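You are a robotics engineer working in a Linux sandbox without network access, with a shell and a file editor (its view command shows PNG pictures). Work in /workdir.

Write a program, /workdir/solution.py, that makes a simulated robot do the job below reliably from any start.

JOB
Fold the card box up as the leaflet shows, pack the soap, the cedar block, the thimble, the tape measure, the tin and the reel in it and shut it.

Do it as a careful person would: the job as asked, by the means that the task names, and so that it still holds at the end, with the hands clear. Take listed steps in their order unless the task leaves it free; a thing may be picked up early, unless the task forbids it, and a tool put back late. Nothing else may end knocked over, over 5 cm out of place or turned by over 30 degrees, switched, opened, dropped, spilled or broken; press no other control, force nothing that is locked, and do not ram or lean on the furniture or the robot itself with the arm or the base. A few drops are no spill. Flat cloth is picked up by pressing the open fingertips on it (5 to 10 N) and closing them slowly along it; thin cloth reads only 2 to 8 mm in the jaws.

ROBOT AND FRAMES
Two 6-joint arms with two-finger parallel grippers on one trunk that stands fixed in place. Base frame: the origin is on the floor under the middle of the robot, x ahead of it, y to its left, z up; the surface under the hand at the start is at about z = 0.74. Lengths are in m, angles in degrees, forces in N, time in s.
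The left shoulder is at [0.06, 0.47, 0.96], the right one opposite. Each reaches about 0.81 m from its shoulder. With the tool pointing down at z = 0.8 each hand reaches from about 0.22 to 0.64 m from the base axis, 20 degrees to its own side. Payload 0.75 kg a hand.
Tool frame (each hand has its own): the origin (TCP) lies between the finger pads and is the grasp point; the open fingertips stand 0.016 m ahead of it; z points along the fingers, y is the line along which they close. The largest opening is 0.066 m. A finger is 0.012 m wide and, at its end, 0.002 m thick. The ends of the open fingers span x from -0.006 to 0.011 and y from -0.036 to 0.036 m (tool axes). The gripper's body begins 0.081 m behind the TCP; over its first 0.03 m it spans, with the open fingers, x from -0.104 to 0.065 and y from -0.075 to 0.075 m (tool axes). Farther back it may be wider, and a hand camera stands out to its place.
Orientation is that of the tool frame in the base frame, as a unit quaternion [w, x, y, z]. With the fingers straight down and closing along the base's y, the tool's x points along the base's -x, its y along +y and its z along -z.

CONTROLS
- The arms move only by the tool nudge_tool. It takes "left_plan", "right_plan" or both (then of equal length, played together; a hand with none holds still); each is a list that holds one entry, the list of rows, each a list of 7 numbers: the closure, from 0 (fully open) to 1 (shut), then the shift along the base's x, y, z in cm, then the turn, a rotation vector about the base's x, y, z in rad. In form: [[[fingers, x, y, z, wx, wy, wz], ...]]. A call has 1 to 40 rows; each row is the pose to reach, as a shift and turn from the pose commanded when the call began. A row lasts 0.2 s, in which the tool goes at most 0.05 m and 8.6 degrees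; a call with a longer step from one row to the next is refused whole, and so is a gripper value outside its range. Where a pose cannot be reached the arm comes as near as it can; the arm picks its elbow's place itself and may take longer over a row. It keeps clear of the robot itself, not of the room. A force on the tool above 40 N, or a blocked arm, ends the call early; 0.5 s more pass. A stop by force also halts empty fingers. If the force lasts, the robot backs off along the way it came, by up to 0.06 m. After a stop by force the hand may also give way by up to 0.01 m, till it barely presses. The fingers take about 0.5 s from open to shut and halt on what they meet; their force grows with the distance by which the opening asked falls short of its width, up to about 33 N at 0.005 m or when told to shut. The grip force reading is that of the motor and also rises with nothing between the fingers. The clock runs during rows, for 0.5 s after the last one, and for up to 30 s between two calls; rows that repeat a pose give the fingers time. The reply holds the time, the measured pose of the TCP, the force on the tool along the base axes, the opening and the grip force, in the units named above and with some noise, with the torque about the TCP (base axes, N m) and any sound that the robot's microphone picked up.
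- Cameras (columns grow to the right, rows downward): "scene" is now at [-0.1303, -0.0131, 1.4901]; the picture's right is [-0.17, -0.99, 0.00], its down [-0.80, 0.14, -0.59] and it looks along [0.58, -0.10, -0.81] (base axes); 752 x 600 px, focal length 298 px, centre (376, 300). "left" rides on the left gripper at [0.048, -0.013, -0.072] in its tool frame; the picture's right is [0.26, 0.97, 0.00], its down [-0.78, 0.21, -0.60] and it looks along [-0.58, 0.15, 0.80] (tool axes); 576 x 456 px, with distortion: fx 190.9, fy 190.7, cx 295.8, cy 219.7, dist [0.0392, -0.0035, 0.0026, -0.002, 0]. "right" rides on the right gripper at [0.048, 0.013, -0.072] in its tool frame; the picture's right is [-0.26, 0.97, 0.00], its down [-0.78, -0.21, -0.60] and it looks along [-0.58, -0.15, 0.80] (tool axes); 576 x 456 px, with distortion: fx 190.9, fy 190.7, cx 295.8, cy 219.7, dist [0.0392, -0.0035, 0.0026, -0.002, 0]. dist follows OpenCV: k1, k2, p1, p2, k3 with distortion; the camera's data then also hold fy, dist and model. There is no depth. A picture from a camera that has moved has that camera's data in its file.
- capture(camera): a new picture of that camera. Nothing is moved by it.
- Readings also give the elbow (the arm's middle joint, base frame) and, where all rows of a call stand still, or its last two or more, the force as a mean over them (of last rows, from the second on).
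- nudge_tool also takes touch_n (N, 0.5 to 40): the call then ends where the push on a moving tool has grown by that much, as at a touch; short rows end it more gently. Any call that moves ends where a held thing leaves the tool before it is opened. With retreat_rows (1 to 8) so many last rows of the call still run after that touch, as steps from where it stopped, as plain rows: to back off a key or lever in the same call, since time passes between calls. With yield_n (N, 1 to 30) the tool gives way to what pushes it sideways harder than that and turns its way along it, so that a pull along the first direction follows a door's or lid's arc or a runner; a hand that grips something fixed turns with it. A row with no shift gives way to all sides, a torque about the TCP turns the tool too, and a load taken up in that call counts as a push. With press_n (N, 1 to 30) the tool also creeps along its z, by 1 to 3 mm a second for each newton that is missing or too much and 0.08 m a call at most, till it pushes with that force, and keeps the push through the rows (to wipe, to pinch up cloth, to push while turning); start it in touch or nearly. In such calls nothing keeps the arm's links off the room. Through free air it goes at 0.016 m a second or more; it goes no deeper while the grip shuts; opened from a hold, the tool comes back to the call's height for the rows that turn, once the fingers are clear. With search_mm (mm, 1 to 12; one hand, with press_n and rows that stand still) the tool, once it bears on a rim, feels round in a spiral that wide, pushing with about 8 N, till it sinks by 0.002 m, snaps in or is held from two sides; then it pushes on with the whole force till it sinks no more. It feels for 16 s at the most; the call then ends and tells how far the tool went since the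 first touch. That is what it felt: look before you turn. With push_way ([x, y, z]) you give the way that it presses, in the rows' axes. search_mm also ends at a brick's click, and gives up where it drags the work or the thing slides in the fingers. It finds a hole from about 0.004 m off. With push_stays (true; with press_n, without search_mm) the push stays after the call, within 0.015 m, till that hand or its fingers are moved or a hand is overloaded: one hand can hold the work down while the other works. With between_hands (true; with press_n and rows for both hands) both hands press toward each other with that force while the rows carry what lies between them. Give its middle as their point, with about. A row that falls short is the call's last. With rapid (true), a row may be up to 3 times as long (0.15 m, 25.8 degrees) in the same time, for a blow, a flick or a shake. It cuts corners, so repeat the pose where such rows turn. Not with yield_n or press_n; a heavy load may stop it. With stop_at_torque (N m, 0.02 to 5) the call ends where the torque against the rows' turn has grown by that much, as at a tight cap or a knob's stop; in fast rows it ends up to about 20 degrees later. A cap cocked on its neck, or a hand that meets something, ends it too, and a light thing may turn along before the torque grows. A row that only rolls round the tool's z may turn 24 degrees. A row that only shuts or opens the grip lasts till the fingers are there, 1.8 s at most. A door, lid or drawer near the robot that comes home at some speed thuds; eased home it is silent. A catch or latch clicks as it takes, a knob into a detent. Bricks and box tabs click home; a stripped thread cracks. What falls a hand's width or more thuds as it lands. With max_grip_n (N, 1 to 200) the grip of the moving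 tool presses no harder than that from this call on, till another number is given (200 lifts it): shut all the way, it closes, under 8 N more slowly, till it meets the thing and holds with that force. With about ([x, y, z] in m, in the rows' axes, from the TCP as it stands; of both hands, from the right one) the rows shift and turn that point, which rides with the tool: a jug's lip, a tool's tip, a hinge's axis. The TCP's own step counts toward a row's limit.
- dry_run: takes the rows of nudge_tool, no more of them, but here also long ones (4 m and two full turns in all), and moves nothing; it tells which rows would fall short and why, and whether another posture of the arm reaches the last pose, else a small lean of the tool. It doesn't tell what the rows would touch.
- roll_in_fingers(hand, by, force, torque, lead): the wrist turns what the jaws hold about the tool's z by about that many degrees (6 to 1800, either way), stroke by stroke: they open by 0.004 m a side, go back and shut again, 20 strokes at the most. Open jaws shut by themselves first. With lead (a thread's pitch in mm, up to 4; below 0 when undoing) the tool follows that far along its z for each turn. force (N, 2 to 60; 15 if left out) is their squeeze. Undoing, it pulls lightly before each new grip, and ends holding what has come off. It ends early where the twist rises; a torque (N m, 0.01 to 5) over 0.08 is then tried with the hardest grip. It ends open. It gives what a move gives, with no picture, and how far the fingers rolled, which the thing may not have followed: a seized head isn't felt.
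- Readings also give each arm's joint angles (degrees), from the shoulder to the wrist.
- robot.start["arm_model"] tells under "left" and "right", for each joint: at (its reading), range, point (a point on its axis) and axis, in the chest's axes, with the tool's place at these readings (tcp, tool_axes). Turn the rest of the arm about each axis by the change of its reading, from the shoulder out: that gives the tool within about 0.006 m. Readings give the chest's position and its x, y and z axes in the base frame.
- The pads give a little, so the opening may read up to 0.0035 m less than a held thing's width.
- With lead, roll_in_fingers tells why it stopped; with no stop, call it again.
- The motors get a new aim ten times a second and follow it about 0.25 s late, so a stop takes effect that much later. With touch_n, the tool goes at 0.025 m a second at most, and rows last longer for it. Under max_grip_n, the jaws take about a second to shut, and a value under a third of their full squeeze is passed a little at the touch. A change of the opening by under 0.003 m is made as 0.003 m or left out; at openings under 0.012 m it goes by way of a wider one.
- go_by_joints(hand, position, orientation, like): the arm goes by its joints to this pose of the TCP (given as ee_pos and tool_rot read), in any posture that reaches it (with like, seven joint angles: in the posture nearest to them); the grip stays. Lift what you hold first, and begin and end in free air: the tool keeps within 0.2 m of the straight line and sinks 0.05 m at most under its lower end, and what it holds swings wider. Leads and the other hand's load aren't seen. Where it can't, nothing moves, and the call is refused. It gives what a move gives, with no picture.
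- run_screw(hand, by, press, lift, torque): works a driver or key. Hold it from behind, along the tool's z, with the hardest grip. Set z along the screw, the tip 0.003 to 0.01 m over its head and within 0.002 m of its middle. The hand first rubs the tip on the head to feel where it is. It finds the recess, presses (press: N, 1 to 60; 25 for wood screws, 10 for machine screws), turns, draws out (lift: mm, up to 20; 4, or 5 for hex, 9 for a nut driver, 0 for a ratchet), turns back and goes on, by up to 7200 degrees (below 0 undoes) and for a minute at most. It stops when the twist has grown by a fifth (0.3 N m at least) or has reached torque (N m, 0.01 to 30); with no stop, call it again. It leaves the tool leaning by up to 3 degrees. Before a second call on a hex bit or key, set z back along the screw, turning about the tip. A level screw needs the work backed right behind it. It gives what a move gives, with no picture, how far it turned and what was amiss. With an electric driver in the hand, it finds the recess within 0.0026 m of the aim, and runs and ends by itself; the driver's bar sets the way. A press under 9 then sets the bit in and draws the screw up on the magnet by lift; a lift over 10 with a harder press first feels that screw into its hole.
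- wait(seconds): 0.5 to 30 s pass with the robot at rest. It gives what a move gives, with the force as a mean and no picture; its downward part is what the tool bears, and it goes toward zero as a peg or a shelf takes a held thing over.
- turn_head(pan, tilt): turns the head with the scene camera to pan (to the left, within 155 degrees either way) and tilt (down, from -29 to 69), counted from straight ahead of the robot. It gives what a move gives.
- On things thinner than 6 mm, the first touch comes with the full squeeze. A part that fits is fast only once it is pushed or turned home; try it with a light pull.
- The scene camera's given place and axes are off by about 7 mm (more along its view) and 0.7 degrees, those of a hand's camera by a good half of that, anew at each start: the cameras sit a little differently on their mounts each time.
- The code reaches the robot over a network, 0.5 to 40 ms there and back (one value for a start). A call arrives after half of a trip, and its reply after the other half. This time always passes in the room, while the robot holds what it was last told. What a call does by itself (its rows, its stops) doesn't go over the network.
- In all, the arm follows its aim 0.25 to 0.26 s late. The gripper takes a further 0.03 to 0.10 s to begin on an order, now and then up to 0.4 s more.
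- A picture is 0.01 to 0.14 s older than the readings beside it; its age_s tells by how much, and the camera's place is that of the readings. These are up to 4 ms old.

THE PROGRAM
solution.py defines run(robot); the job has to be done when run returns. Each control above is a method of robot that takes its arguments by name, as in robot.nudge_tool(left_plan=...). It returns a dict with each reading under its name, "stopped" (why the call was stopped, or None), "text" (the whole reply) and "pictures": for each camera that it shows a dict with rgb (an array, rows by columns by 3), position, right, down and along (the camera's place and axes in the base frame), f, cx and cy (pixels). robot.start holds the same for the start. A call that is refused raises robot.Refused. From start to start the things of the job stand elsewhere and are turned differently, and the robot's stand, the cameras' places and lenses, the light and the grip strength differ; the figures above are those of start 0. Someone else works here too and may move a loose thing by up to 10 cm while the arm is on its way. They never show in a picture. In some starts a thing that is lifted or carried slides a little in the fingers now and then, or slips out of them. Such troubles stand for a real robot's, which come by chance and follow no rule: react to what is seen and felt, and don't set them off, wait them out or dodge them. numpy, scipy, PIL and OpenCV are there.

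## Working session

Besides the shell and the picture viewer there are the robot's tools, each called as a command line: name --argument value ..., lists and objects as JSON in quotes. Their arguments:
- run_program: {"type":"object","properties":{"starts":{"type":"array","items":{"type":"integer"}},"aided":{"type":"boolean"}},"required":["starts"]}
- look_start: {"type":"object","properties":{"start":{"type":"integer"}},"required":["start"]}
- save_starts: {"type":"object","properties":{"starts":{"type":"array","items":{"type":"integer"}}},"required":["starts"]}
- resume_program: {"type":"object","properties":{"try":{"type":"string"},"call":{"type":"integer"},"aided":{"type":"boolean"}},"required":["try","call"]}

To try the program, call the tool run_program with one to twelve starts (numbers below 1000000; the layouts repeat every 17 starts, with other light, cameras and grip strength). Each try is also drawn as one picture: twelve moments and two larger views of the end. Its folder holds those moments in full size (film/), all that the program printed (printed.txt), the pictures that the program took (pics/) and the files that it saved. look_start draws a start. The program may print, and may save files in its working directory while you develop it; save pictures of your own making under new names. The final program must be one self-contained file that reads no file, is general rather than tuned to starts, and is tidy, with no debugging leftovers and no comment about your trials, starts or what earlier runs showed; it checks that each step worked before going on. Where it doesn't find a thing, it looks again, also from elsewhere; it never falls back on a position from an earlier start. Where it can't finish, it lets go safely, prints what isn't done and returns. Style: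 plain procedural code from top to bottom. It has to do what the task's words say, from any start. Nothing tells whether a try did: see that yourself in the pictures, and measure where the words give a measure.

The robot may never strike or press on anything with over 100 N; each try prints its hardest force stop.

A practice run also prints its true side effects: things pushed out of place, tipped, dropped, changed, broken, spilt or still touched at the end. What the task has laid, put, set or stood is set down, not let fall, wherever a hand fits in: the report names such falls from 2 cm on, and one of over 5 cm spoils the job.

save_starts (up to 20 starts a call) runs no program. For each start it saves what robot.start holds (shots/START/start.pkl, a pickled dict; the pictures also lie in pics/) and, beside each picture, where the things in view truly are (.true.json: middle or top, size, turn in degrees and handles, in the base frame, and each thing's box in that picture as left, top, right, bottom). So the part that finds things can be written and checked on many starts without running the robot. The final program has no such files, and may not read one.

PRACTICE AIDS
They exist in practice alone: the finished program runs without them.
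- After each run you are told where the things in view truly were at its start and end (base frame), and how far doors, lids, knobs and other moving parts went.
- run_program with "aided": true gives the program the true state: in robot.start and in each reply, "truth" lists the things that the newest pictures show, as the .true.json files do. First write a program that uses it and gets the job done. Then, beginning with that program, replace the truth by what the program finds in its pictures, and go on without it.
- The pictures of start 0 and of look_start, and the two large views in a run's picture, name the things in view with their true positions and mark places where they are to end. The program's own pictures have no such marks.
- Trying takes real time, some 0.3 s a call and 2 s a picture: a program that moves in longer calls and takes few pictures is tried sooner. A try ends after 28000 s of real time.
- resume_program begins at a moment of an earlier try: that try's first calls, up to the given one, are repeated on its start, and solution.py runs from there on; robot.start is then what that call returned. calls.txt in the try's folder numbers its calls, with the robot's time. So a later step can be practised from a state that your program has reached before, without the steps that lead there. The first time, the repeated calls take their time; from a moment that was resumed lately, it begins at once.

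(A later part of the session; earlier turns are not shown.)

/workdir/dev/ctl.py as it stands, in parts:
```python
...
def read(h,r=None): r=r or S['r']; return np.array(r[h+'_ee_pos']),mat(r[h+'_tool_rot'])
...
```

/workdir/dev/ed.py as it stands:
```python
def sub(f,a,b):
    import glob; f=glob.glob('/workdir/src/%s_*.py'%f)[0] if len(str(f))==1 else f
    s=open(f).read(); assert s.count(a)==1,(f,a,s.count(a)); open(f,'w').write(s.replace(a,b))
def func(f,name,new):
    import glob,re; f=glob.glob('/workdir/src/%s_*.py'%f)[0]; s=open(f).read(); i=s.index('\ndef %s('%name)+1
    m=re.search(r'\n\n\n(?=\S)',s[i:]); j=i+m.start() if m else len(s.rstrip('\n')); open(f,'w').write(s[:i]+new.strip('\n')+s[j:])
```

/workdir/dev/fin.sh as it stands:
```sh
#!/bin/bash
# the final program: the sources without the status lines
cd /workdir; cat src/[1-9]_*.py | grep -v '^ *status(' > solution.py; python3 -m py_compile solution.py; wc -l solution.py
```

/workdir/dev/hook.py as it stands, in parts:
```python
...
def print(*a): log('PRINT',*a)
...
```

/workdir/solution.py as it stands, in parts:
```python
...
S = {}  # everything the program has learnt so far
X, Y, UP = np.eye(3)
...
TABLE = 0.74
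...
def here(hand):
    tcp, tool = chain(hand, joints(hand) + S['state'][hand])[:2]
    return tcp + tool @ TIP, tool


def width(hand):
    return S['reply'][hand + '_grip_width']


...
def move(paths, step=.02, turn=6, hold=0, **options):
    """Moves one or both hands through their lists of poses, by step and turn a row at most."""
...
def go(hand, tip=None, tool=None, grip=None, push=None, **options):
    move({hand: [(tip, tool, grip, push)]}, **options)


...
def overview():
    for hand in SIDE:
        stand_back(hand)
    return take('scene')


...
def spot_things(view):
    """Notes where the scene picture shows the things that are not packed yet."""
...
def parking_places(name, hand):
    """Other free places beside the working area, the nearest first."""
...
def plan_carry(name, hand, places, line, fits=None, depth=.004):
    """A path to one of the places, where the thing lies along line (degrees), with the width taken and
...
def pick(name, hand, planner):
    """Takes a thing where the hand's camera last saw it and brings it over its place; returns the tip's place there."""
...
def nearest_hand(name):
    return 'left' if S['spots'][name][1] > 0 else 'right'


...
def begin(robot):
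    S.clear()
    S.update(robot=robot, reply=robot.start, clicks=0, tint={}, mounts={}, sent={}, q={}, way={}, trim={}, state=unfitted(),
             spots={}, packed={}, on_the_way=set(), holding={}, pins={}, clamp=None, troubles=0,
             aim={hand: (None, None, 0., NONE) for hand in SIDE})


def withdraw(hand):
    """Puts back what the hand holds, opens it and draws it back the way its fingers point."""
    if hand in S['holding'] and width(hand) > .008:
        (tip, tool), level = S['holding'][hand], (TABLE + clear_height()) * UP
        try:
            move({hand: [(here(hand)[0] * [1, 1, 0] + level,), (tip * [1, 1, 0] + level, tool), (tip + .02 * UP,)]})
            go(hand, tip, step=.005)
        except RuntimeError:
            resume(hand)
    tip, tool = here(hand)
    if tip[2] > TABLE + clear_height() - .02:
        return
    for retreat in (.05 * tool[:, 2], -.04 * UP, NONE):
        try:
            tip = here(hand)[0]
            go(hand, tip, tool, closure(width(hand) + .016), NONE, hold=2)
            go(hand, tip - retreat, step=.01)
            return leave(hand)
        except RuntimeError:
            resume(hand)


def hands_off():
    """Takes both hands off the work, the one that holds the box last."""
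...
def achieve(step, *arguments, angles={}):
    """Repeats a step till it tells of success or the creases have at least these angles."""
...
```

View /workdir/dev/v.png

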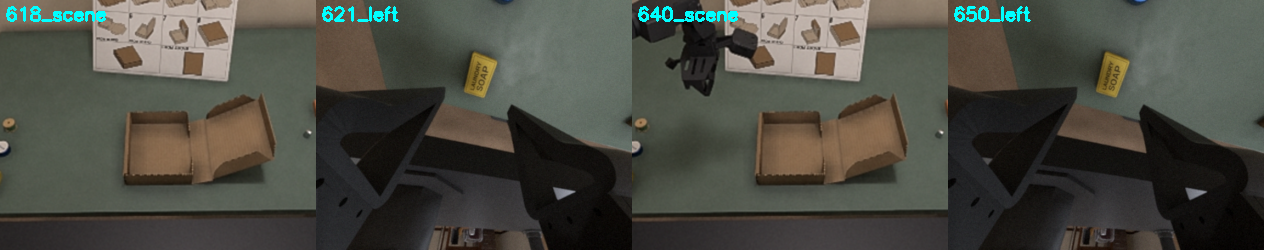

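```bash
cd /workdir && cat > /tmp/e6.py <<'EOF'
exec(open('dev/ed.py').read())
sub(9,'''    if hand in S['holding'] and width(hand) > .008:
''','''    if hand in S['holding']:
''')
sub(9,'''            move({hand: [(here(hand)[0] * [1, 1, 0] + level,), (tip * [1, 1, 0] + level, tool), (tip + .02 * UP,)]})
            go(hand, tip, step=.005)
''','''            go(hand, grip=1., hold=6)  # only once the jaws have shut does their width tell whether they are empty
            if width(hand) > .008:
                move({hand: [(here(hand)[0] * [1, 1, 0] + level,), (tip * [1, 1, 0] + level, tool), (tip + .04 * UP,)]})
                go(hand, tip, step=.004, touch_n=18)
''')
EOF
python3 /tmp/e6.py; dev/fin.sh; cp solution.py dev/final_118.py; rm -rf dev/src_118; cp -r src dev/src_118
cat >> solution.py <<'EOF'


_call = call


def call(name, **a):
    r = _call(name, **a)
    if 'touch_n' in a:
        h = 'left' if 'left_plan' in a else 'right'
        print('  descent', r['stopped'], 'tip z %.4f' % (here(h)[0][2] - TABLE), 'w %.3f' % width(h))
    return r


def run(robot):
    begin(robot)
    achieve(calibrate)
    for name, how in (('soap', 'held'), ('tin', 'held'), ('cedar block', 'held'), ('tape measure', 'held'), ('reel', 'empty'), ('soap', 'low')):
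        try:
            spot_things(overview())
            hand = nearest_hand(name)
            pick(name, hand, lambda: plan_carry(name, hand, parking_places(name, hand)[:30:2], 0))
            tip, tool = S['holding'][hand]
            if how == 'empty':
                go(hand, tip + .03 * UP, tool)
                go(hand, tip, step=.005)
                go(hand, grip=.2, hold=2)
                go(hand, tip + .06 * UP)
            if how == 'low':
                S['holding'][hand] = tip - .025 * UP, tool
            print(name, how, 'w %.3f' % width(hand))
        except RuntimeError as e:
            print(name, e)
        hands_off()
        S['on_the_way'].clear()
EOF
```

```text
1914 solution.py
```

resume_program --try "117_start245" --call 1

```text
start 245: the program ran to its end; ended at 219 s after 126 calls; force stops 0; side effects: none; picture: runs/118_start245/film.png
truly, at the start (base frame, m): card box middle [0.451, 0.01, 0.741], turned -174.0 degrees; soap middle [0.57, 0.316, 0.75], turned -145.0 degrees; card box inside top [0.451, 0.009, 0.743], turned -174.0 degrees; cedar block middle [0.404, -0.362, 0.749], turned -159.0 degrees; thimble middle [0.612, -0.432, 0.751], turned -69.0 degrees; tape measure middle [0.283, -0.286, 0.748], turned -47.0 degrees; tin middle [0.456, 0.268, 0.749], turned 136.0 degrees; reel middle [0.378, 0.354, 0.752], turned -112.0 degrees; card box right back ear middle [0.343, -0.107, 0.741], turned to 0.0 degrees (shut 90.0, open 0.0); card box right lid wing middle [0.364, -0.21, 0.741], turned to 0.0 degrees (shut 90.0, open 0.0); card box back wall middle [0.463, -0.095, 0.741], turned to -0.0 degrees (shut 90.0, open 0.0); card box lid middle [0.474, -0.195, 0.741], turned to 0.0 degrees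 (shut 90.0, open 0.0); card box right side middle [0.331, -0.003, 0.741], turned to 0.0 degrees (shut 90.0, open 0.0); card box inner wall middle [0.434, 0.17, 0.741], turned to 0.0 degrees (shut 90.0, open 0.0); card box wall top middle [0.437, 0.143, 0.741], turned to -0.0 degrees (shut 90.0, open 0.0); card box front wall middle [0.44, 0.116, 0.741], turned to -0.0 degrees (shut 90.0, open 0.0)
truly, at the end (base frame, m): card box middle [0.451, 0.01, 0.741], turned -174.0 degrees; soap middle [0.569, 0.315, 0.75], turned -146.0 degrees; card box inside top [0.451, 0.009, 0.743], turned -174.0 degrees; cedar block middle [0.404, -0.362, 0.749], turned -160.0 degrees; thimble middle [0.612, -0.432, 0.751], turned -69.0 degrees; tape measure middle [0.281, -0.287, 0.748], turned -47.0 degrees; tin middle [0.456, 0.268, 0.749], turned 136.0 degrees; reel middle [0.38, 0.356, 0.752], turned -113.0 degrees; card box lid flap middle [0.484, -0.29, 0.741], turned to 0.0 degrees (shut 90.0, open 0.0); card box right lid wing middle [0.364, -0.21, 0.741], turned to 0.0 degrees (shut 90.0, open 0.0)
truly, parts that move: card box right back ear turns from 90 (shut) to 0 (open) degrees: 0 at the start, 0 to 0 on the way, 0 at the end; card box right lid wing turns from 90 (shut) to 0 (open) degrees: 0 at the start, 0 to 0 on the way, 0 at the end; card box back wall turns from 90 (shut) to 0 (open) degrees: -0 at the start, -0 to -0 on the way, -0 at the end; card box lid turns from 90 (shut) to 0 (open) degrees: 0 at the start, 0 to 0 on the way, 0 at the end; card box right side turns from 90 (shut) to 0 (open) degrees: 0 at the start, 0 to 0 on the way, 0 at the end; card box inner wall turns from 90 (shut) to 0 (open) degrees: 0 at the start, 0 to 0 on the way, 0 at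 the end; card box wall top turns from 90 (shut) to 0 (open) degrees: -0 at the start, -0 to -0 on the way, -0 at the end; card box front wall turns from 90 (shut) to 0 (open) degrees: -0 at the start, -0 to -0 on the way, -0 at the end
soap held w 0.035
  descent None tip z 0.0048 w 0.035
tin held w 0.041
  descent None tip z 0.0056 w 0.041
cedar block held w 0.029
  descent None tip z 0.0057 w 0.029
tape measure held w 0.045
  descent None tip z 0.0035 w 0.045
reel empty w 0.052
soap low w 0.035
  descent stopped in row 10 (left hand): the force on the tool changed by as much as was asked; the commanded pose now lies on the row's line, as far along as the tool got tip z -0.0003 w 0.035
```

```bash
cd /workdir && cp dev/final_115.py solution.py
```

```text
(no output)
```

```bash
cd /workdir && diff dev/final_115.py dev/final_118.py; cp dev/final_118.py solution.py && python3 -m py_compile solution.py && wc solution.py
```

```text
1834c1834
<     if hand in S['holding'] and width(hand) > .008:
---
>     if hand in S['holding']:
1837,1838c1837,1840
<             move({hand: [(here(hand)[0] * [1, 1, 0] + level,), (tip * [1, 1, 0] + level, tool), (tip + .02 * UP,)]})
<             go(hand, tip, step=.005)
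---
>             go(hand, grip=1., hold=6)  # only once the jaws have shut does their width tell whether they are empty
>             if width(hand) > .008:
>                 move({hand: [(here(hand)[0] * [1, 1, 0] + level,), (tip * [1, 1, 0] + level, tool), (tip + .04 * UP,)]})
>                 go(hand, tip, step=.004, touch_n=18)
 1914 11647 87278 solution.py
```

run_program --starts '[247,248,249,250,251,252,253,254,255,256,257,258]' --aided false

```text
start 247: the program ran to its end; ended at 1427 s after 890 calls; force stops 0; side effects: none; picture: runs/119_start247/film.png
truly, at the start (base frame, m): card box middle [0.477, -0.007, 0.741], turned 171.0 degrees; soap middle [0.47, 0.279, 0.75], turned -73.0 degrees; card box inside top [0.476, -0.009, 0.743], turned 171.0 degrees; cedar block middle [0.652, -0.227, 0.749], turned 110.0 degrees; thimble middle [0.511, -0.423, 0.751], turned 9.0 degrees; tape measure middle [0.599, -0.387, 0.748], turned 6.0 degrees; tin middle [0.652, 0.231, 0.749], turned 102.0 degrees; reel middle [0.55, 0.23, 0.752], turned 82.0 degrees; card box right lid wing middle [0.335, -0.197, 0.741], turned to 0.0 degrees (shut 90.0, open 0.0); card box lid middle [0.445, -0.211, 0.741], turned to -0.0 degrees (shut 90.0, open 0.0); card box right back ear middle [0.342, -0.093, 0.741], turned to 0.0 degrees (shut 90.0, open 0.0); card box lid flap middle [0.43, -0.306, 0.741], turned to 0.0 degrees (shut 90.0, open 0.0); card box back wall middle [0.46, -0.112, 0.741], turned to -0.0 degrees (shut 90.0, open 0.0); card box left lid wing middle [0.554, -0.231, 0.741], turned to 0.0 degrees (shut 90.0, open 0.0); card box right side middle [0.357, 0.011, 0.741], turned to 0.0 degrees (shut 90.0, open 0.0); card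 box left back ear middle [0.58, -0.13, 0.741], turned to 0.0 degrees (shut 90.0, open 0.0)
truly, at the end (base frame, m): card box middle [0.444, 0.015, 0.741], turned -179.0 degrees
truly, parts that move: card box right lid wing turns from 90 (shut) to 0 (open) degrees: 0 at the start, -0.6 to 172 on the way, 101.2 at the end; card box lid turns from 90 (shut) to 0 (open) degrees: -0 at the start, -0.4 to 94.9 on the way, 94.9 at the end; card box right back ear turns from 90 (shut) to 0 (open) degrees: 0 at the start, 0 to 142.5 on the way, 89.7 at the end; card box lid flap turns from 90 (shut) to 0 (open) degrees: 0 at the start, -27.4 to 105.5 on the way, 84.9 at the end; card box back wall turns from 90 (shut) to 0 (open) degrees: -0 at the start, -1.4 to 90.5 on the way, 87.6 at the end; card box left lid wing turns from 90 (shut) to 0 (open) degrees: 0 at the start, 0 to 165.1 on the way, 99 at the end; card box right side turns from 90 (shut) to 0 (open) degrees: 0 at the start, 0 to 128.5 on the way, 89.7 at the end; card box left back ear turns from 90 (shut) to 0 (open) degrees: 0 at the start, -1.8 to 143.3 on the way, 93.3 at the end
pack tin: stopped in row 6 (left hand): the held thing left the tool; the commanded pose is now the measured one
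pack thimble: the thimble is not in the fingers
The box is folded and shut.
All things are packed.

start 248: the program ran to its end; ended at 1134 s after 679 calls; force stops 0; side effects: none; picture: runs/119_start248/film.png
truly, at the start (base frame, m): card box middle [0.377, 0.029, 0.741], turned -161.0 degrees; soap middle [0.286, 0.288, 0.75], turned -114.0 degrees; card box inside top [0.378, 0.028, 0.743], turned -161.0 degrees; cedar block middle [0.33, -0.474, 0.749], turned -122.0 degrees; thimble middle [0.622, -0.394, 0.751], turned -58.0 degrees; tape measure middle [0.553, -0.45, 0.748], turned 109.0 degrees; tin middle [0.426, 0.294, 0.749], turned -119.0 degrees; reel middle [0.64, 0.367, 0.752], turned 127.0 degrees; card box wall top middle [0.333, 0.155, 0.741], turned to -0.0 degrees (shut 90.0, open 0.0); card box front wall middle [0.342, 0.129, 0.741], turned to -0.0 degrees (shut 90.0, open 0.0); card box inner wall middle [0.324, 0.18, 0.741], turned to 0.0 degrees (shut 90.0, open 0.0); card box right lid wing middle [0.343, -0.205, 0.741], turned to 0.0 degrees (shut 90.0, open 0.0); card box right front ear middle [0.228, 0.091, 0.741], turned to -0.0 degrees (shut 90.0, open 0.0); card box left front ear middle [0.456, 0.17, 0.741], turned to -0.0 degrees (shut 90.0, open 0.0); card box lid middle [0.446, -0.165, 0.741], turned to 0.0 degrees (shut 90.0, open 0.0); card box right back ear middle [0.299, -0.11, 0.741], turned to 0.0 degrees (shut 90.0, open 0.0)
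truly, at the end (base frame, m): card box middle [0.403, 0.006, 0.741], turned 179.0 degrees
truly, parts that move: card box wall top turns from 90 (shut) to 0 (open) degrees: -0 at the start, -0.4 to 98.1 on the way, 84.8 at the end; card box front wall turns from 90 (shut) to 0 (open) degrees: -0 at the start, -0 to 91.4 on the way, 89.4 at the end; card box inner wall turns from 90 (shut) to 0 (open) degrees: 0 at the start, -1.2 to 109.5 on the way, 94.3 at the end; card box right lid wing turns from 90 (shut) to 0 (open) degrees: 0 at the start, 0 to 165.7 on the way, 98.3 at the end; card box right front ear turns from 90 (shut) to 0 (open) degrees: -0 at the start, -0 to 143.7 on the way, 89.8 at the end; card box left front ear turns from 90 (shut) to 0 (open) degrees: -0 at the start, -1.8 to 147.4 on the way, 89.6 at the end; card box lid turns from 90 (shut) to 0 (open) degrees: 0 at the start, -1 to 94.5 on the way, 94.5 at the end; card box right back ear turns from 90 (shut) to 0 (open) degrees: 0 at the start, 0 to 145.3 on the way, 90 at the end
The box is folded and shut.
All things are packed.

start 249: the program ran to its end; ended at 1263 s after 766 calls; force stops 0; side effects: none; picture: runs/119_start249/film.png
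truly, at the start (base frame, m): card box middle [0.443, -0.026, 0.741], turned -3.0 degrees; soap middle [0.574, 0.424, 0.75], turned 90.0 degrees; card box inside top [0.443, -0.025, 0.743], turned -3.0 degrees; cedar block middle [0.349, -0.341, 0.749], turned 111.0 degrees; thimble middle [0.63, -0.059, 0.751], turned -50.0 degrees; tape measure middle [0.63, -0.293, 0.748], turned -177.0 degrees; tin middle [0.736, 0.34, 0.749], turned 35.0 degrees; reel middle [0.529, 0.333, 0.752], turned -7.0 degrees; card box left front ear middle [0.316, -0.126, 0.741], turned to -0.0 degrees (shut 90.0, open 0.0); card box front wall middle [0.436, -0.132, 0.741], turned to -0.0 degrees (shut 90.0, open 0.0); card box left side middle [0.322, -0.019, 0.741], turned to 0.0 degrees (shut 90.0, open 0.0); card box wall top middle [0.435, -0.159, 0.741], turned to -0.0 degrees (shut 90.0, open 0.0); card box inner wall middle [0.433, -0.186, 0.741], turned to 0.0 degrees (shut 90.0, open 0.0); card box left lid wing middle [0.345, 0.189, 0.741], turned to 0.0 degrees (shut 90.0, open 0.0); card box left back ear middle [0.329, 0.086, 0.741], turned to 0.0 degrees (shut 90.0, open 0.0); card box lid middle [0.455, 0.18, 0.741], turned to 0.0 degrees (shut 90.0, open 0.0)
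truly, at the end (base frame, m): card box middle [0.405, -0.001, 0.741], turned -2.0 degrees
truly, parts that move: card box left front ear turns from 90 (shut) to 0 (open) degrees: -0 at the start, -0.2 to 146.3 on the way, 89.6 at the end; card box front wall turns from 90 (shut) to 0 (open) degrees: -0 at the start, -0 to 91.4 on the way, 89.5 at the end; card box left side turns from 90 (shut) to 0 (open) degrees: 0 at the start, 0 to 131.4 on the way, 89.5 at the end; card box wall top turns from 90 (shut) to 0 (open) degrees: -0 at the start, -0 to 97 on the way, 81.7 at the end; card box inner wall turns from 90 (shut) to 0 (open) degrees: 0 at the start, -1.8 to 104.2 on the way, 97.4 at the end; card box left lid wing turns from 90 (shut) to 0 (open) degrees: 0 at the start, 0 to 172 on the way, 94 at the end; card box left back ear turns from 90 (shut) to 0 (open) degrees: 0 at the start, 0 to 143.6 on the way, 90 at the end; card box lid turns from 90 (shut) to 0 (open) degrees: 0 at the start, -0.8 to 94.3 on the way, 94.3 at the end
fold side far: the box has moved
pack cedar block: stopped in row 6 (right hand): the held thing left the tool; the commanded pose is now the measured one
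The box is folded and shut.
All things are packed.

start 250: the program ran to its end; ended at 1206 s after 711 calls; force stops 0; side effects: none; picture: runs/119_start250/film.png
truly, at the start (base frame, m): card box middle [0.418, 0.077, 0.741], turned 178.0 degrees; soap middle [0.365, 0.345, 0.75], turned -33.0 degrees; card box inside top [0.418, 0.076, 0.743], turned 178.0 degrees; cedar block middle [0.568, -0.324, 0.749], turned -159.0 degrees; thimble middle [0.623, -0.189, 0.751], turned -9.0 degrees; tape measure middle [0.492, -0.322, 0.748], turned -178.0 degrees; tin middle [0.344, 0.424, 0.749], turned -173.0 degrees; reel middle [0.628, 0.406, 0.752], turned 113.0 degrees; card box right back ear middle [0.295, -0.024, 0.741], turned to 0.0 degrees (shut 90.0, open 0.0); card box right front ear middle [0.301, 0.188, 0.741], turned to -0.0 degrees (shut 90.0, open 0.0); card box wall top middle [0.422, 0.21, 0.741], turned to -0.0 degrees (shut 90.0, open 0.0); card box right lid wing middle [0.302, -0.129, 0.741], turned to 0.0 degrees (shut 90.0, open 0.0); card box inner wall middle [0.423, 0.237, 0.741], turned to 0.0 degrees (shut 90.0, open 0.0); card box front wall middle [0.421, 0.183, 0.741], turned to -0.0 degrees (shut 90.0, open 0.0); card box back wall middle [0.415, -0.028, 0.741], turned to -0.0 degrees (shut 90.0, open 0.0); card box right side middle [0.298, 0.081, 0.741], turned to 0.0 degrees (shut 90.0, open 0.0)
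truly, at the end (base frame, m): card box middle [0.403, 0.0, 0.741], turned 180.0 degrees; drum head middle [0.418, -0.755, 0.749], turned -90.0 degrees
truly, parts that move: card box right back ear turns from 90 (shut) to 0 (open) degrees: 0 at the start, 0 to 144.4 on the way, 90 at the end; card box right front ear turns from 90 (shut) to 0 (open) degrees: -0 at the start, -0 to 146.4 on the way, 89.6 at the end; card box wall top turns from 90 (shut) to 0 (open) degrees: -0 at the start, -0 to 97.7 on the way, 88.3 at the end; card box right lid wing turns from 90 (shut) to 0 (open) degrees: 0 at the start, 0 to 172 on the way, 94.6 at the end; card box inner wall turns from 90 (shut) to 0 (open) degrees: 0 at the start, -1.1 to 109.8 on the way, 90.9 at the end; card box front wall turns from 90 (shut) to 0 (open) degrees: -0 at the start, -0 to 91.4 on the way, 89.4 at the end; card box back wall turns from 90 (shut) to 0 (open) degrees: -0 at the start, -1.7 to 90.5 on the way, 87.6 at the end; card box right side turns from 90 (shut) to 0 (open) degrees: 0 at the start, 0 to 133.1 on the way, 89.9 at the end
pack cedar block: stopped in row 6 (right hand): the held thing left the tool; the commanded pose is now the measured one
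The box is folded and shut.
All things are packed.

start 251: the program ran to its end; ended at 1238 s after 757 calls; force stops 0; side effects: none; picture: runs/119_start251/film.png
truly, at the start (base frame, m): card box middle [0.447, 0.075, 0.741], turned 166.0 degrees; soap middle [0.505, 0.413, 0.75], turned 101.0 degrees; card box inside top [0.446, 0.073, 0.743], turned 166.0 degrees; cedar block middle [0.357, -0.328, 0.749], turned -131.0 degrees; thimble middle [0.526, -0.262, 0.751], turned -92.0 degrees; tape measure middle [0.698, -0.305, 0.748], turned 48.0 degrees; tin middle [0.289, 0.393, 0.749], turned 140.0 degrees; reel middle [0.643, 0.093, 0.752], turned 53.0 degrees; card box right lid wing middle [0.289, -0.102, 0.741], turned to 0.0 degrees (shut 90.0, open 0.0); card box right back ear middle [0.304, 0.002, 0.741], turned to 0.0 degrees (shut 90.0, open 0.0); card box lid middle [0.397, -0.125, 0.741], turned to 0.0 degrees (shut 90.0, open 0.0); card box back wall middle [0.421, -0.028, 0.741], turned to -0.0 degrees (shut 90.0, open 0.0); card box right side middle [0.33, 0.104, 0.741], turned to 0.0 degrees (shut 90.0, open 0.0); card box lid flap middle [0.374, -0.219, 0.741], turned to 0.0 degrees (shut 90.0, open 0.0); card box right front ear middle [0.356, 0.208, 0.741], turned to -0.0 degrees (shut 90.0, open 0.0); card box left lid wing middle [0.503, -0.155, 0.741], turned to 0.0 degrees (shut 90.0, open 0.0)
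truly, at the end (base frame, m): card box middle [0.389, 0.006, 0.741], turned 180.0 degrees; drum head middle [0.368, -0.755, 0.749], turned -90.0 degrees; drum shell middle [0.565, -0.72, 0.802], turned -90.0 degrees
truly, parts that move: card box right lid wing turns from 90 (shut) to 0 (open) degrees: 0 at the start, 0 to 156.8 on the way, 95.1 at the end; card box right back ear turns from 90 (shut) to 0 (open) degrees: 0 at the start, 0 to 147.5 on the way, 90 at the end; card box lid turns from 90 (shut) to 0 (open) degrees: 0 at the start, -0.5 to 94.9 on the way, 94.9 at the end; card box back wall turns from 90 (shut) to 0 (open) degrees: -0 at the start, -1.5 to 90.5 on the way, 87.6 at the end; card box right side turns from 90 (shut) to 0 (open) degrees: 0 at the start, 0 to 131.1 on the way, 89.7 at the end; card box lid flap turns from 90 (shut) to 0 (open) degrees: 0 at the start, -26.7 to 105.3 on the way, 84.8 at the end; card box right front ear turns from 90 (shut) to 0 (open) degrees: -0 at the start, -0 to 144.8 on the way, 89.6 at the end; card box left lid wing turns from 90 (shut) to 0 (open) degrees: 0 at the start, 0 to 165.9 on the way, 97.3 at the end
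fold side far: the box has moved
The box is folded and shut.
All things are packed.

start 252: the program ran to its end; ended at 1170 s after 687 calls; force stops 0; side effects: none; picture: runs/119_start252/film.png
truly, at the start (base frame, m): card box middle [0.381, 0.02, 0.741], turned -167.0 degrees; soap middle [0.444, 0.382, 0.75], turned -126.0 degrees; card box inside top [0.381, 0.019, 0.743], turned -167.0 degrees; cedar block middle [0.314, -0.427, 0.749], turned 46.0 degrees; thimble middle [0.347, -0.339, 0.751], turned -49.0 degrees; tape measure middle [0.453, -0.45, 0.748], turned -145.0 degrees; tin middle [0.594, 0.351, 0.749], turned -44.0 degrees; reel middle [0.377, 0.327, 0.752], turned -73.0 degrees; card box front wall middle [0.356, 0.123, 0.741], turned to -0.0 degrees (shut 90.0, open 0.0); card box wall top middle [0.35, 0.15, 0.741], turned to -0.0 degrees (shut 90.0, open 0.0); card box inner wall middle [0.344, 0.176, 0.741], turned to 0.0 degrees (shut 90.0, open 0.0); card box right front ear middle [0.239, 0.097, 0.741], turned to -0.0 degrees (shut 90.0, open 0.0); card box lid middle [0.428, -0.18, 0.741], turned to 0.0 degrees (shut 90.0, open 0.0); card box right lid wing middle [0.321, -0.209, 0.741], turned to 0.0 degrees (shut 90.0, open 0.0); card box back wall middle [0.405, -0.083, 0.741], turned to -0.0 degrees (shut 90.0, open 0.0); card box right back ear middle [0.288, -0.11, 0.741], turned to 0.0 degrees (shut 90.0, open 0.0)
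truly, at the end (base frame, m): card box middle [0.4, 0.006, 0.741], turned -180.0 degrees
truly, parts that move: card box front wall turns from 90 (shut) to 0 (open) degrees: -0 at the start, -0 to 91.5 on the way, 89.5 at the end; card box wall top turns from 90 (shut) to 0 (open) degrees: -0 at the start, -0 to 97.6 on the way, 80.9 at the end; card box inner wall turns from 90 (shut) to 0 (open) degrees: 0 at the start, -2 to 109.2 on the way, 98.1 at the end; card box right front ear turns from 90 (shut) to 0 (open) degrees: -0 at the start, -0 to 148.7 on the way, 89.6 at the end; card box lid turns from 90 (shut) to 0 (open) degrees: 0 at the start, -0.7 to 94.9 on the way, 94.9 at the end; card box right lid wing turns from 90 (shut) to 0 (open) degrees: 0 at the start, -0.1 to 172 on the way, 98.3 at the end; card box back wall turns from 90 (shut) to 0 (open) degrees: -0 at the start, -0.4 to 90.5 on the way, 87.6 at the end; card box right back ear turns from 90 (shut) to 0 (open) degrees: 0 at the start, 0 to 145.1 on the way, 90 at the end
The box is folded and shut.
All things are packed.

start 253: the program ran to its end; ended at 1306 s after 791 calls; force stops 0; side effects: none; picture: runs/119_start253/film.png
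truly, at the start (base frame, m): card box middle [0.405, -0.031, 0.741], turned 161.0 degrees; soap middle [0.339, 0.282, 0.75], turned -91.0 degrees; card box inside top [0.404, -0.033, 0.743], turned 161.0 degrees; cedar block middle [0.546, -0.341, 0.749], turned -70.0 degrees; thimble middle [0.468, -0.432, 0.751], turned 143.0 degrees; tape measure middle [0.311, -0.449, 0.748], turned 180.0 degrees; tin middle [0.462, 0.408, 0.749], turned -74.0 degrees; reel middle [0.525, 0.25, 0.752], turned -176.0 degrees; card box back wall middle [0.37, -0.131, 0.741], turned to -0.0 degrees (shut 90.0, open 0.0); card box lid middle [0.336, -0.226, 0.741], turned to 0.0 degrees (shut 90.0, open 0.0); card box left lid wing middle [0.439, -0.266, 0.741], turned to 0.0 degrees (shut 90.0, open 0.0); card box left back ear middle [0.483, -0.171, 0.741], turned to 0.0 degrees (shut 90.0, open 0.0); card box right front ear middle [0.327, 0.11, 0.741], turned to -0.0 degrees (shut 90.0, open 0.0); card box right lid wing middle [0.231, -0.192, 0.741], turned to 0.0 degrees (shut 90.0, open 0.0); card box lid flap middle [0.304, -0.316, 0.741], turned to 0.0 degrees (shut 90.0, open 0.0); card box right back ear middle [0.256, -0.091, 0.741], turned to 0.0 degrees (shut 90.0, open 0.0)
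truly, at the end (base frame, m): card box middle [0.399, 0.007, 0.741], turned 180.0 degrees
truly, parts that move: card box back wall turns from 90 (shut) to 0 (open) degrees: -0 at the start, -0.1 to 90.5 on the way, 88.9 at the end; card box lid turns from 90 (shut) to 0 (open) degrees: 0 at the start, -0.4 to 93.5 on the way, 93.5 at the end; card box left lid wing turns from 90 (shut) to 0 (open) degrees: 0 at the start, -0.1 to 168.2 on the way, 95.5 at the end; card box left back ear turns from 90 (shut) to 0 (open) degrees: 0 at the start, -1.8 to 144.7 on the way, 90 at the end; card box right front ear turns from 90 (shut) to 0 (open) degrees: -0 at the start, -0 to 147.3 on the way, 89.7 at the end; card box right lid wing turns from 90 (shut) to 0 (open) degrees: 0 at the start, 0 to 163 on the way, 94.7 at the end; card box lid flap turns from 90 (shut) to 0 (open) degrees: 0 at the start, -23.9 to 116.4 on the way, 86.5 at the end; card box right back ear turns from 90 (shut) to 0 (open) degrees: 0 at the start, 0 to 144.8 on the way, 90 at the end
clear table: stopped in row 7 (right hand): the held thing left the tool; the commanded pose is now the measured one
The box is folded and shut.
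All things are packed.

start 254: the program ran to its end; ended at 1192 s after 702 calls; force stops 0; side effects: none; picture: runs/119_start254/film.png
truly, at the start (base frame, m): card box middle [0.414, 0.1, 0.741], turned 179.0 degrees; soap middle [0.236, 0.25, 0.75], turned -123.0 degrees; card box inside top [0.414, 0.098, 0.743], turned 179.0 degrees; cedar block middle [0.334, -0.379, 0.749], turned -173.0 degrees; thimble middle [0.465, -0.279, 0.751], turned 3.0 degrees; tape measure middle [0.486, -0.341, 0.748], turned 81.0 degrees; tin middle [0.564, 0.285, 0.749], turned 51.0 degrees; reel middle [0.307, 0.433, 0.752], turned -10.0 degrees; card box wall top middle [0.417, 0.233, 0.741], turned to -0.0 degrees (shut 90.0, open 0.0); card box front wall middle [0.416, 0.205, 0.741], turned to -0.0 degrees (shut 90.0, open 0.0); card box right front ear middle [0.296, 0.209, 0.741], turned to -0.0 degrees (shut 90.0, open 0.0); card box inner wall middle [0.417, 0.26, 0.741], turned to 0.0 degrees (shut 90.0, open 0.0); card box right side middle [0.293, 0.102, 0.741], turned to 0.0 degrees (shut 90.0, open 0.0); card box right lid wing middle [0.3, -0.108, 0.741], turned to 0.0 degrees (shut 90.0, open 0.0); card box lid middle [0.41, -0.107, 0.741], turned to 0.0 degrees (shut 90.0, open 0.0); card box left front ear middle [0.537, 0.205, 0.741], turned to -0.0 degrees (shut 90.0, open 0.0)
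truly, at the end (base frame, m): card box middle [0.401, 0.002, 0.741], turned 180.0 degrees; drum shell middle [0.515, -0.77, 0.802], turned -90.0 degrees; drum head middle [0.318, -0.805, 0.749], turned -90.0 degrees
truly, parts that move: card box wall top turns from 90 (shut) to 0 (open) degrees: -0 at the start, -0 to 97.2 on the way, 86.9 at the end; card box front wall turns from 90 (shut) to 0 (open) degrees: -0 at the start, -0 to 91.5 on the way, 89.4 at the end; card box right front ear turns from 90 (shut) to 0 (open) degrees: -0 at the start, -0 to 149.3 on the way, 90 at the end; card box inner wall turns from 90 (shut) to 0 (open) degrees: 0 at the start, -1.2 to 108.8 on the way, 92.2 at the end; card box right side turns from 90 (shut) to 0 (open) degrees: 0 at the start, 0 to 133.9 on the way, 89.9 at the end; card box right lid wing turns from 90 (shut) to 0 (open) degrees: 0 at the start, 0 to 166.4 on the way, 97.5 at the end; card box lid turns from 90 (shut) to 0 (open) degrees: 0 at the start, -0.4 to 94.9 on the way, 94.9 at the end; card box left front ear turns from 90 (shut) to 0 (open) degrees: -0 at the start, -1.2 to 146.9 on the way, 89.6 at the end
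The box is folded and shut.
All things are packed.

start 255: the program ran to its end; ended at 1241 s after 759 calls; force stops 0; side effects: none; picture: runs/119_start255/film.png
truly, at the start (base frame, m): card box middle [0.425, 0.047, 0.741], turned 144.0 degrees; soap middle [0.531, 0.334, 0.75], turned 32.0 degrees; card box inside top [0.424, 0.046, 0.743], turned 144.0 degrees; cedar block middle [0.473, -0.372, 0.749], turned -135.0 degrees; thimble middle [0.721, -0.424, 0.751], turned 57.0 degrees; tape measure middle [0.518, -0.258, 0.748], turned 41.0 degrees; tin middle [0.446, 0.262, 0.749], turned 106.0 degrees; reel middle [0.571, 0.256, 0.752], turned 67.0 degrees; card box lid middle [0.303, -0.119, 0.741], turned to -0.0 degrees (shut 90.0, open 0.0); card box left lid wing middle [0.39, -0.187, 0.741], turned to 0.0 degrees (shut 90.0, open 0.0); card box back wall middle [0.362, -0.038, 0.741], turned to -0.0 degrees (shut 90.0, open 0.0); card box lid flap middle [0.246, -0.197, 0.741], turned to -0.0 degrees (shut 90.0, open 0.0); card box left back ear middle [0.46, -0.109, 0.741], turned to 0.0 degrees (shut 90.0, open 0.0); card box right lid wing middle [0.212, -0.056, 0.741], turned to 0.0 degrees (shut 90.0, open 0.0); card box right back ear middle [0.266, 0.034, 0.741], turned to 0.0 degrees (shut 90.0, open 0.0); card box right side middle [0.328, 0.118, 0.741], turned to 0.0 degrees (shut 90.0, open 0.0)
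truly, at the end (base frame, m): card box middle [0.405, 0.008, 0.741], turned -179.0 degrees
truly, parts that move: card box lid turns from 90 (shut) to 0 (open) degrees: -0 at the start, -0.4 to 94.4 on the way, 94.4 at the end; card box left lid wing turns from 90 (shut) to 0 (open) degrees: 0 at the start, 0 to 172 on the way, 100.4 at the end; card box back wall turns from 90 (shut) to 0 (open) degrees: -0 at the start, -1.4 to 90.5 on the way, 87.5 at the end; card box lid flap turns from 90 (shut) to 0 (open) degrees: -0 at the start, -24.4 to 107.8 on the way, 85.3 at the end; card box left back ear turns from 90 (shut) to 0 (open) degrees: 0 at the start, -3.2 to 144.6 on the way, 91.4 at the end; card box right lid wing turns from 90 (shut) to 0 (open) degrees: 0 at the start, -0.3 to 172 on the way, 98.3 at the end; card box right back ear turns from 90 (shut) to 0 (open) degrees: 0 at the start, 0 to 145 on the way, 89.5 at the end; card box right side turns from 90 (shut) to 0 (open) degrees: 0 at the start, 0 to 129.9 on the way, 89.6 at the end
fold side far: the box has moved
The box is folded and shut.
All things are packed.

start 256: the program ran to its end; ended at 1258 s after 749 calls; force stops 0; side effects: none; picture: runs/119_start256/film.png
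truly, at the start (base frame, m): card box middle [0.418, -0.011, 0.741], turned -164.0 degrees; soap middle [0.49, 0.216, 0.75], turned 140.0 degrees; card box inside top [0.418, -0.013, 0.743], turned -164.0 degrees; cedar block middle [0.421, -0.495, 0.749], turned 135.0 degrees; thimble middle [0.299, -0.313, 0.751], turned -119.0 degrees; tape measure middle [0.541, -0.481, 0.748], turned 35.0 degrees; tin middle [0.646, 0.115, 0.749], turned 18.0 degrees; reel middle [0.335, 0.228, 0.752], turned 76.0 degrees; card box lid flap middle [0.5, -0.302, 0.741], turned to 0.0 degrees (shut 90.0, open 0.0); card box right lid wing middle [0.368, -0.243, 0.741], turned to 0.0 degrees (shut 90.0, open 0.0); card box lid middle [0.474, -0.21, 0.741], turned to 0.0 degrees (shut 90.0, open 0.0); card box right front ear middle [0.272, 0.059, 0.741], turned to -0.0 degrees (shut 90.0, open 0.0); card box right side middle [0.302, -0.044, 0.741], turned to 0.0 degrees (shut 90.0, open 0.0); card box front wall middle [0.389, 0.091, 0.741], turned to -0.0 degrees (shut 90.0, open 0.0); card box wall top middle [0.381, 0.117, 0.741], turned to -0.0 degrees (shut 90.0, open 0.0); card box inner wall middle [0.374, 0.143, 0.741], turned to 0.0 degrees (shut 90.0, open 0.0)
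truly, at the end (base frame, m): card box middle [0.404, 0.004, 0.741], turned -180.0 degrees
truly, parts that move: card box lid flap turns from 90 (shut) to 0 (open) degrees: 0 at the start, -23.6 to 104.9 on the way, 85.5 at the end; card box right lid wing turns from 90 (shut) to 0 (open) degrees: 0 at the start, 0 to 165.2 on the way, 99.1 at the end; card box lid turns from 90 (shut) to 0 (open) degrees: 0 at the start, -0.3 to 94.3 on the way, 94.3 at the end; card box right front ear turns from 90 (shut) to 0 (open) degrees: -0 at the start, -1.5 to 146.8 on the way, 89.6 at the end; card box right side turns from 90 (shut) to 0 (open) degrees: 0 at the start, 0 to 135 on the way, 89.6 at the end; card box front wall turns from 90 (shut) to 0 (open) degrees: -0 at the start, -0 to 91.5 on the way, 89.4 at the end; card box wall top turns from 90 (shut) to 0 (open) degrees: -0 at the start, -0 to 97.5 on the way, 85.8 at the end; card box inner wall turns from 90 (shut) to 0 (open) degrees: 0 at the start, -1.1 to 109.6 on the way, 93.4 at the end
The box is folded and shut.
All things are packed.

start 257: the program ran to its end; ended at 1418 s after 892 calls; force stops 0; side effects: none; picture: runs/119_start257/film.png
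truly, at the start (base frame, m): card box middle [0.41, -0.001, 0.741], turned -163.0 degrees; soap middle [0.307, 0.279, 0.75], turned -64.0 degrees; card box inside top [0.411, -0.003, 0.743], turned -163.0 degrees; cedar block middle [0.543, -0.468, 0.749], turned 172.0 degrees; thimble middle [0.636, -0.098, 0.751], turned 155.0 degrees; tape measure middle [0.342, -0.439, 0.748], turned 154.0 degrees; tin middle [0.418, 0.293, 0.749], turned 53.0 degrees; reel middle [0.483, 0.298, 0.752], turned 108.0 degrees; card box inner wall middle [0.363, 0.152, 0.741], turned to 0.0 degrees (shut 90.0, open 0.0); card box wall top middle [0.371, 0.126, 0.741], turned to -0.0 degrees (shut 90.0, open 0.0); card box front wall middle [0.379, 0.1, 0.741], turned to -0.0 degrees (shut 90.0, open 0.0); card box left front ear middle [0.494, 0.137, 0.741], turned to -0.0 degrees (shut 90.0, open 0.0); card box right front ear middle [0.263, 0.066, 0.741], turned to -0.0 degrees (shut 90.0, open 0.0); card box right lid wing middle [0.367, -0.234, 0.741], turned to 0.0 degrees (shut 90.0, open 0.0); card box right back ear middle [0.326, -0.137, 0.741], turned to 0.0 degrees (shut 90.0, open 0.0); card box lid middle [0.471, -0.198, 0.741], turned to 0.0 degrees (shut 90.0, open 0.0)
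truly, at the end (base frame, m): card box middle [0.402, -0.003, 0.741], turned -179.0 degrees
truly, parts that move: card box inner wall turns from 90 (shut) to 0 (open) degrees: 0 at the start, -2.5 to 108.8 on the way, 98.6 at the end; card box wall top turns from 90 (shut) to 0 (open) degrees: -0 at the start, -0 to 98.5 on the way, 80.4 at the end; card box front wall turns from 90 (shut) to 0 (open) degrees: -0 at the start, -0 to 91.4 on the way, 89.5 at the end; card box left front ear turns from 90 (shut) to 0 (open) degrees: -0 at the start, -2.6 to 148.4 on the way, 89.6 at the end; card box right front ear turns from 90 (shut) to 0 (open) degrees: -0 at the start, -1.1 to 144.8 on the way, 89.8 at the end; card box right lid wing turns from 90 (shut) to 0 (open) degrees: 0 at the start, 0 to 165 on the way, 96.1 at the end; card box right back ear turns from 90 (shut) to 0 (open) degrees: 0 at the start, -1.1 to 148.3 on the way, 91 at the end; card box lid turns from 90 (shut) to 0 (open) degrees: 0 at the start, -0.4 to 94.9 on the way, 94.9 at the end
squeeze wing far wing: go_by_joints refused: it found no way there; nothing moved
pack thimble: stopped in row 19 (right hand): the held thing left the tool; the commanded pose is now the measured one
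The box is folded and shut.
All things are packed.

start 258: the program ran to its end; ended at 1333 s after 803 calls; force stops 0; side effects: none; picture: runs/119_start258/film.png
truly, at the start (base frame, m): card box middle [0.461, 0.038, 0.741], turned 170.0 degrees; soap middle [0.327, 0.25, 0.75], turned 178.0 degrees; card box inside top [0.461, 0.036, 0.743], turned 170.0 degrees; cedar block middle [0.466, -0.359, 0.749], turned 149.0 degrees; thimble middle [0.665, -0.249, 0.751], turned 0.0 degrees; tape measure middle [0.3, -0.329, 0.748], turned 110.0 degrees; tin middle [0.578, 0.314, 0.749], turned -100.0 degrees; reel middle [0.5, 0.265, 0.752], turned -121.0 degrees; card box right front ear middle [0.36, 0.164, 0.741], turned to -0.0 degrees (shut 90.0, open 0.0); card box right side middle [0.342, 0.058, 0.741], turned to 0.0 degrees (shut 90.0, open 0.0); card box front wall middle [0.479, 0.142, 0.741], turned to -0.0 degrees (shut 90.0, open 0.0); card box right lid wing middle [0.317, -0.15, 0.741], turned to 0.0 degrees (shut 90.0, open 0.0); card box wall top middle [0.484, 0.169, 0.741], turned to -0.0 degrees (shut 90.0, open 0.0); card box right back ear middle [0.325, -0.045, 0.741], turned to 0.0 degrees (shut 90.0, open 0.0); card box inner wall middle [0.488, 0.196, 0.741], turned to 0.0 degrees (shut 90.0, open 0.0); card box lid middle [0.426, -0.165, 0.741], turned to 0.0 degrees (shut 90.0, open 0.0)
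truly, at the end (base frame, m): card box middle [0.405, 0.0, 0.741], turned -179.0 degrees
truly, parts that move: card box right front ear turns from 90 (shut) to 0 (open) degrees: -0 at the start, -0 to 144.3 on the way, 89.6 at the end; card box right side turns from 90 (shut) to 0 (open) degrees: 0 at the start, 0 to 130.2 on the way, 89.9 at the end; card box front wall turns from 90 (shut) to 0 (open) degrees: -0 at the start, -0 to 91.4 on the way, 89.4 at the end; card box right lid wing turns from 90 (shut) to 0 (open) degrees: 0 at the start, 0 to 164.6 on the way, 95.5 at the end; card box wall top turns from 90 (shut) to 0 (open) degrees: -0 at the start, -0 to 97.4 on the way, 83.8 at the end; card box right back ear turns from 90 (shut) to 0 (open) degrees: 0 at the start, 0 to 142.8 on the way, 89.5 at the end; card box inner wall turns from 90 (shut) to 0 (open) degrees: 0 at the start, -2.7 to 105.7 on the way, 95.3 at the end; card box lid turns from 90 (shut) to 0 (open) degrees: 0 at the start, -0.6 to 94.5 on the way, 94.5 at the end
clear table: the cedar block is not in the fingers
fold side far: the box has moved
The box is folded and shut.
All things are packed.
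```

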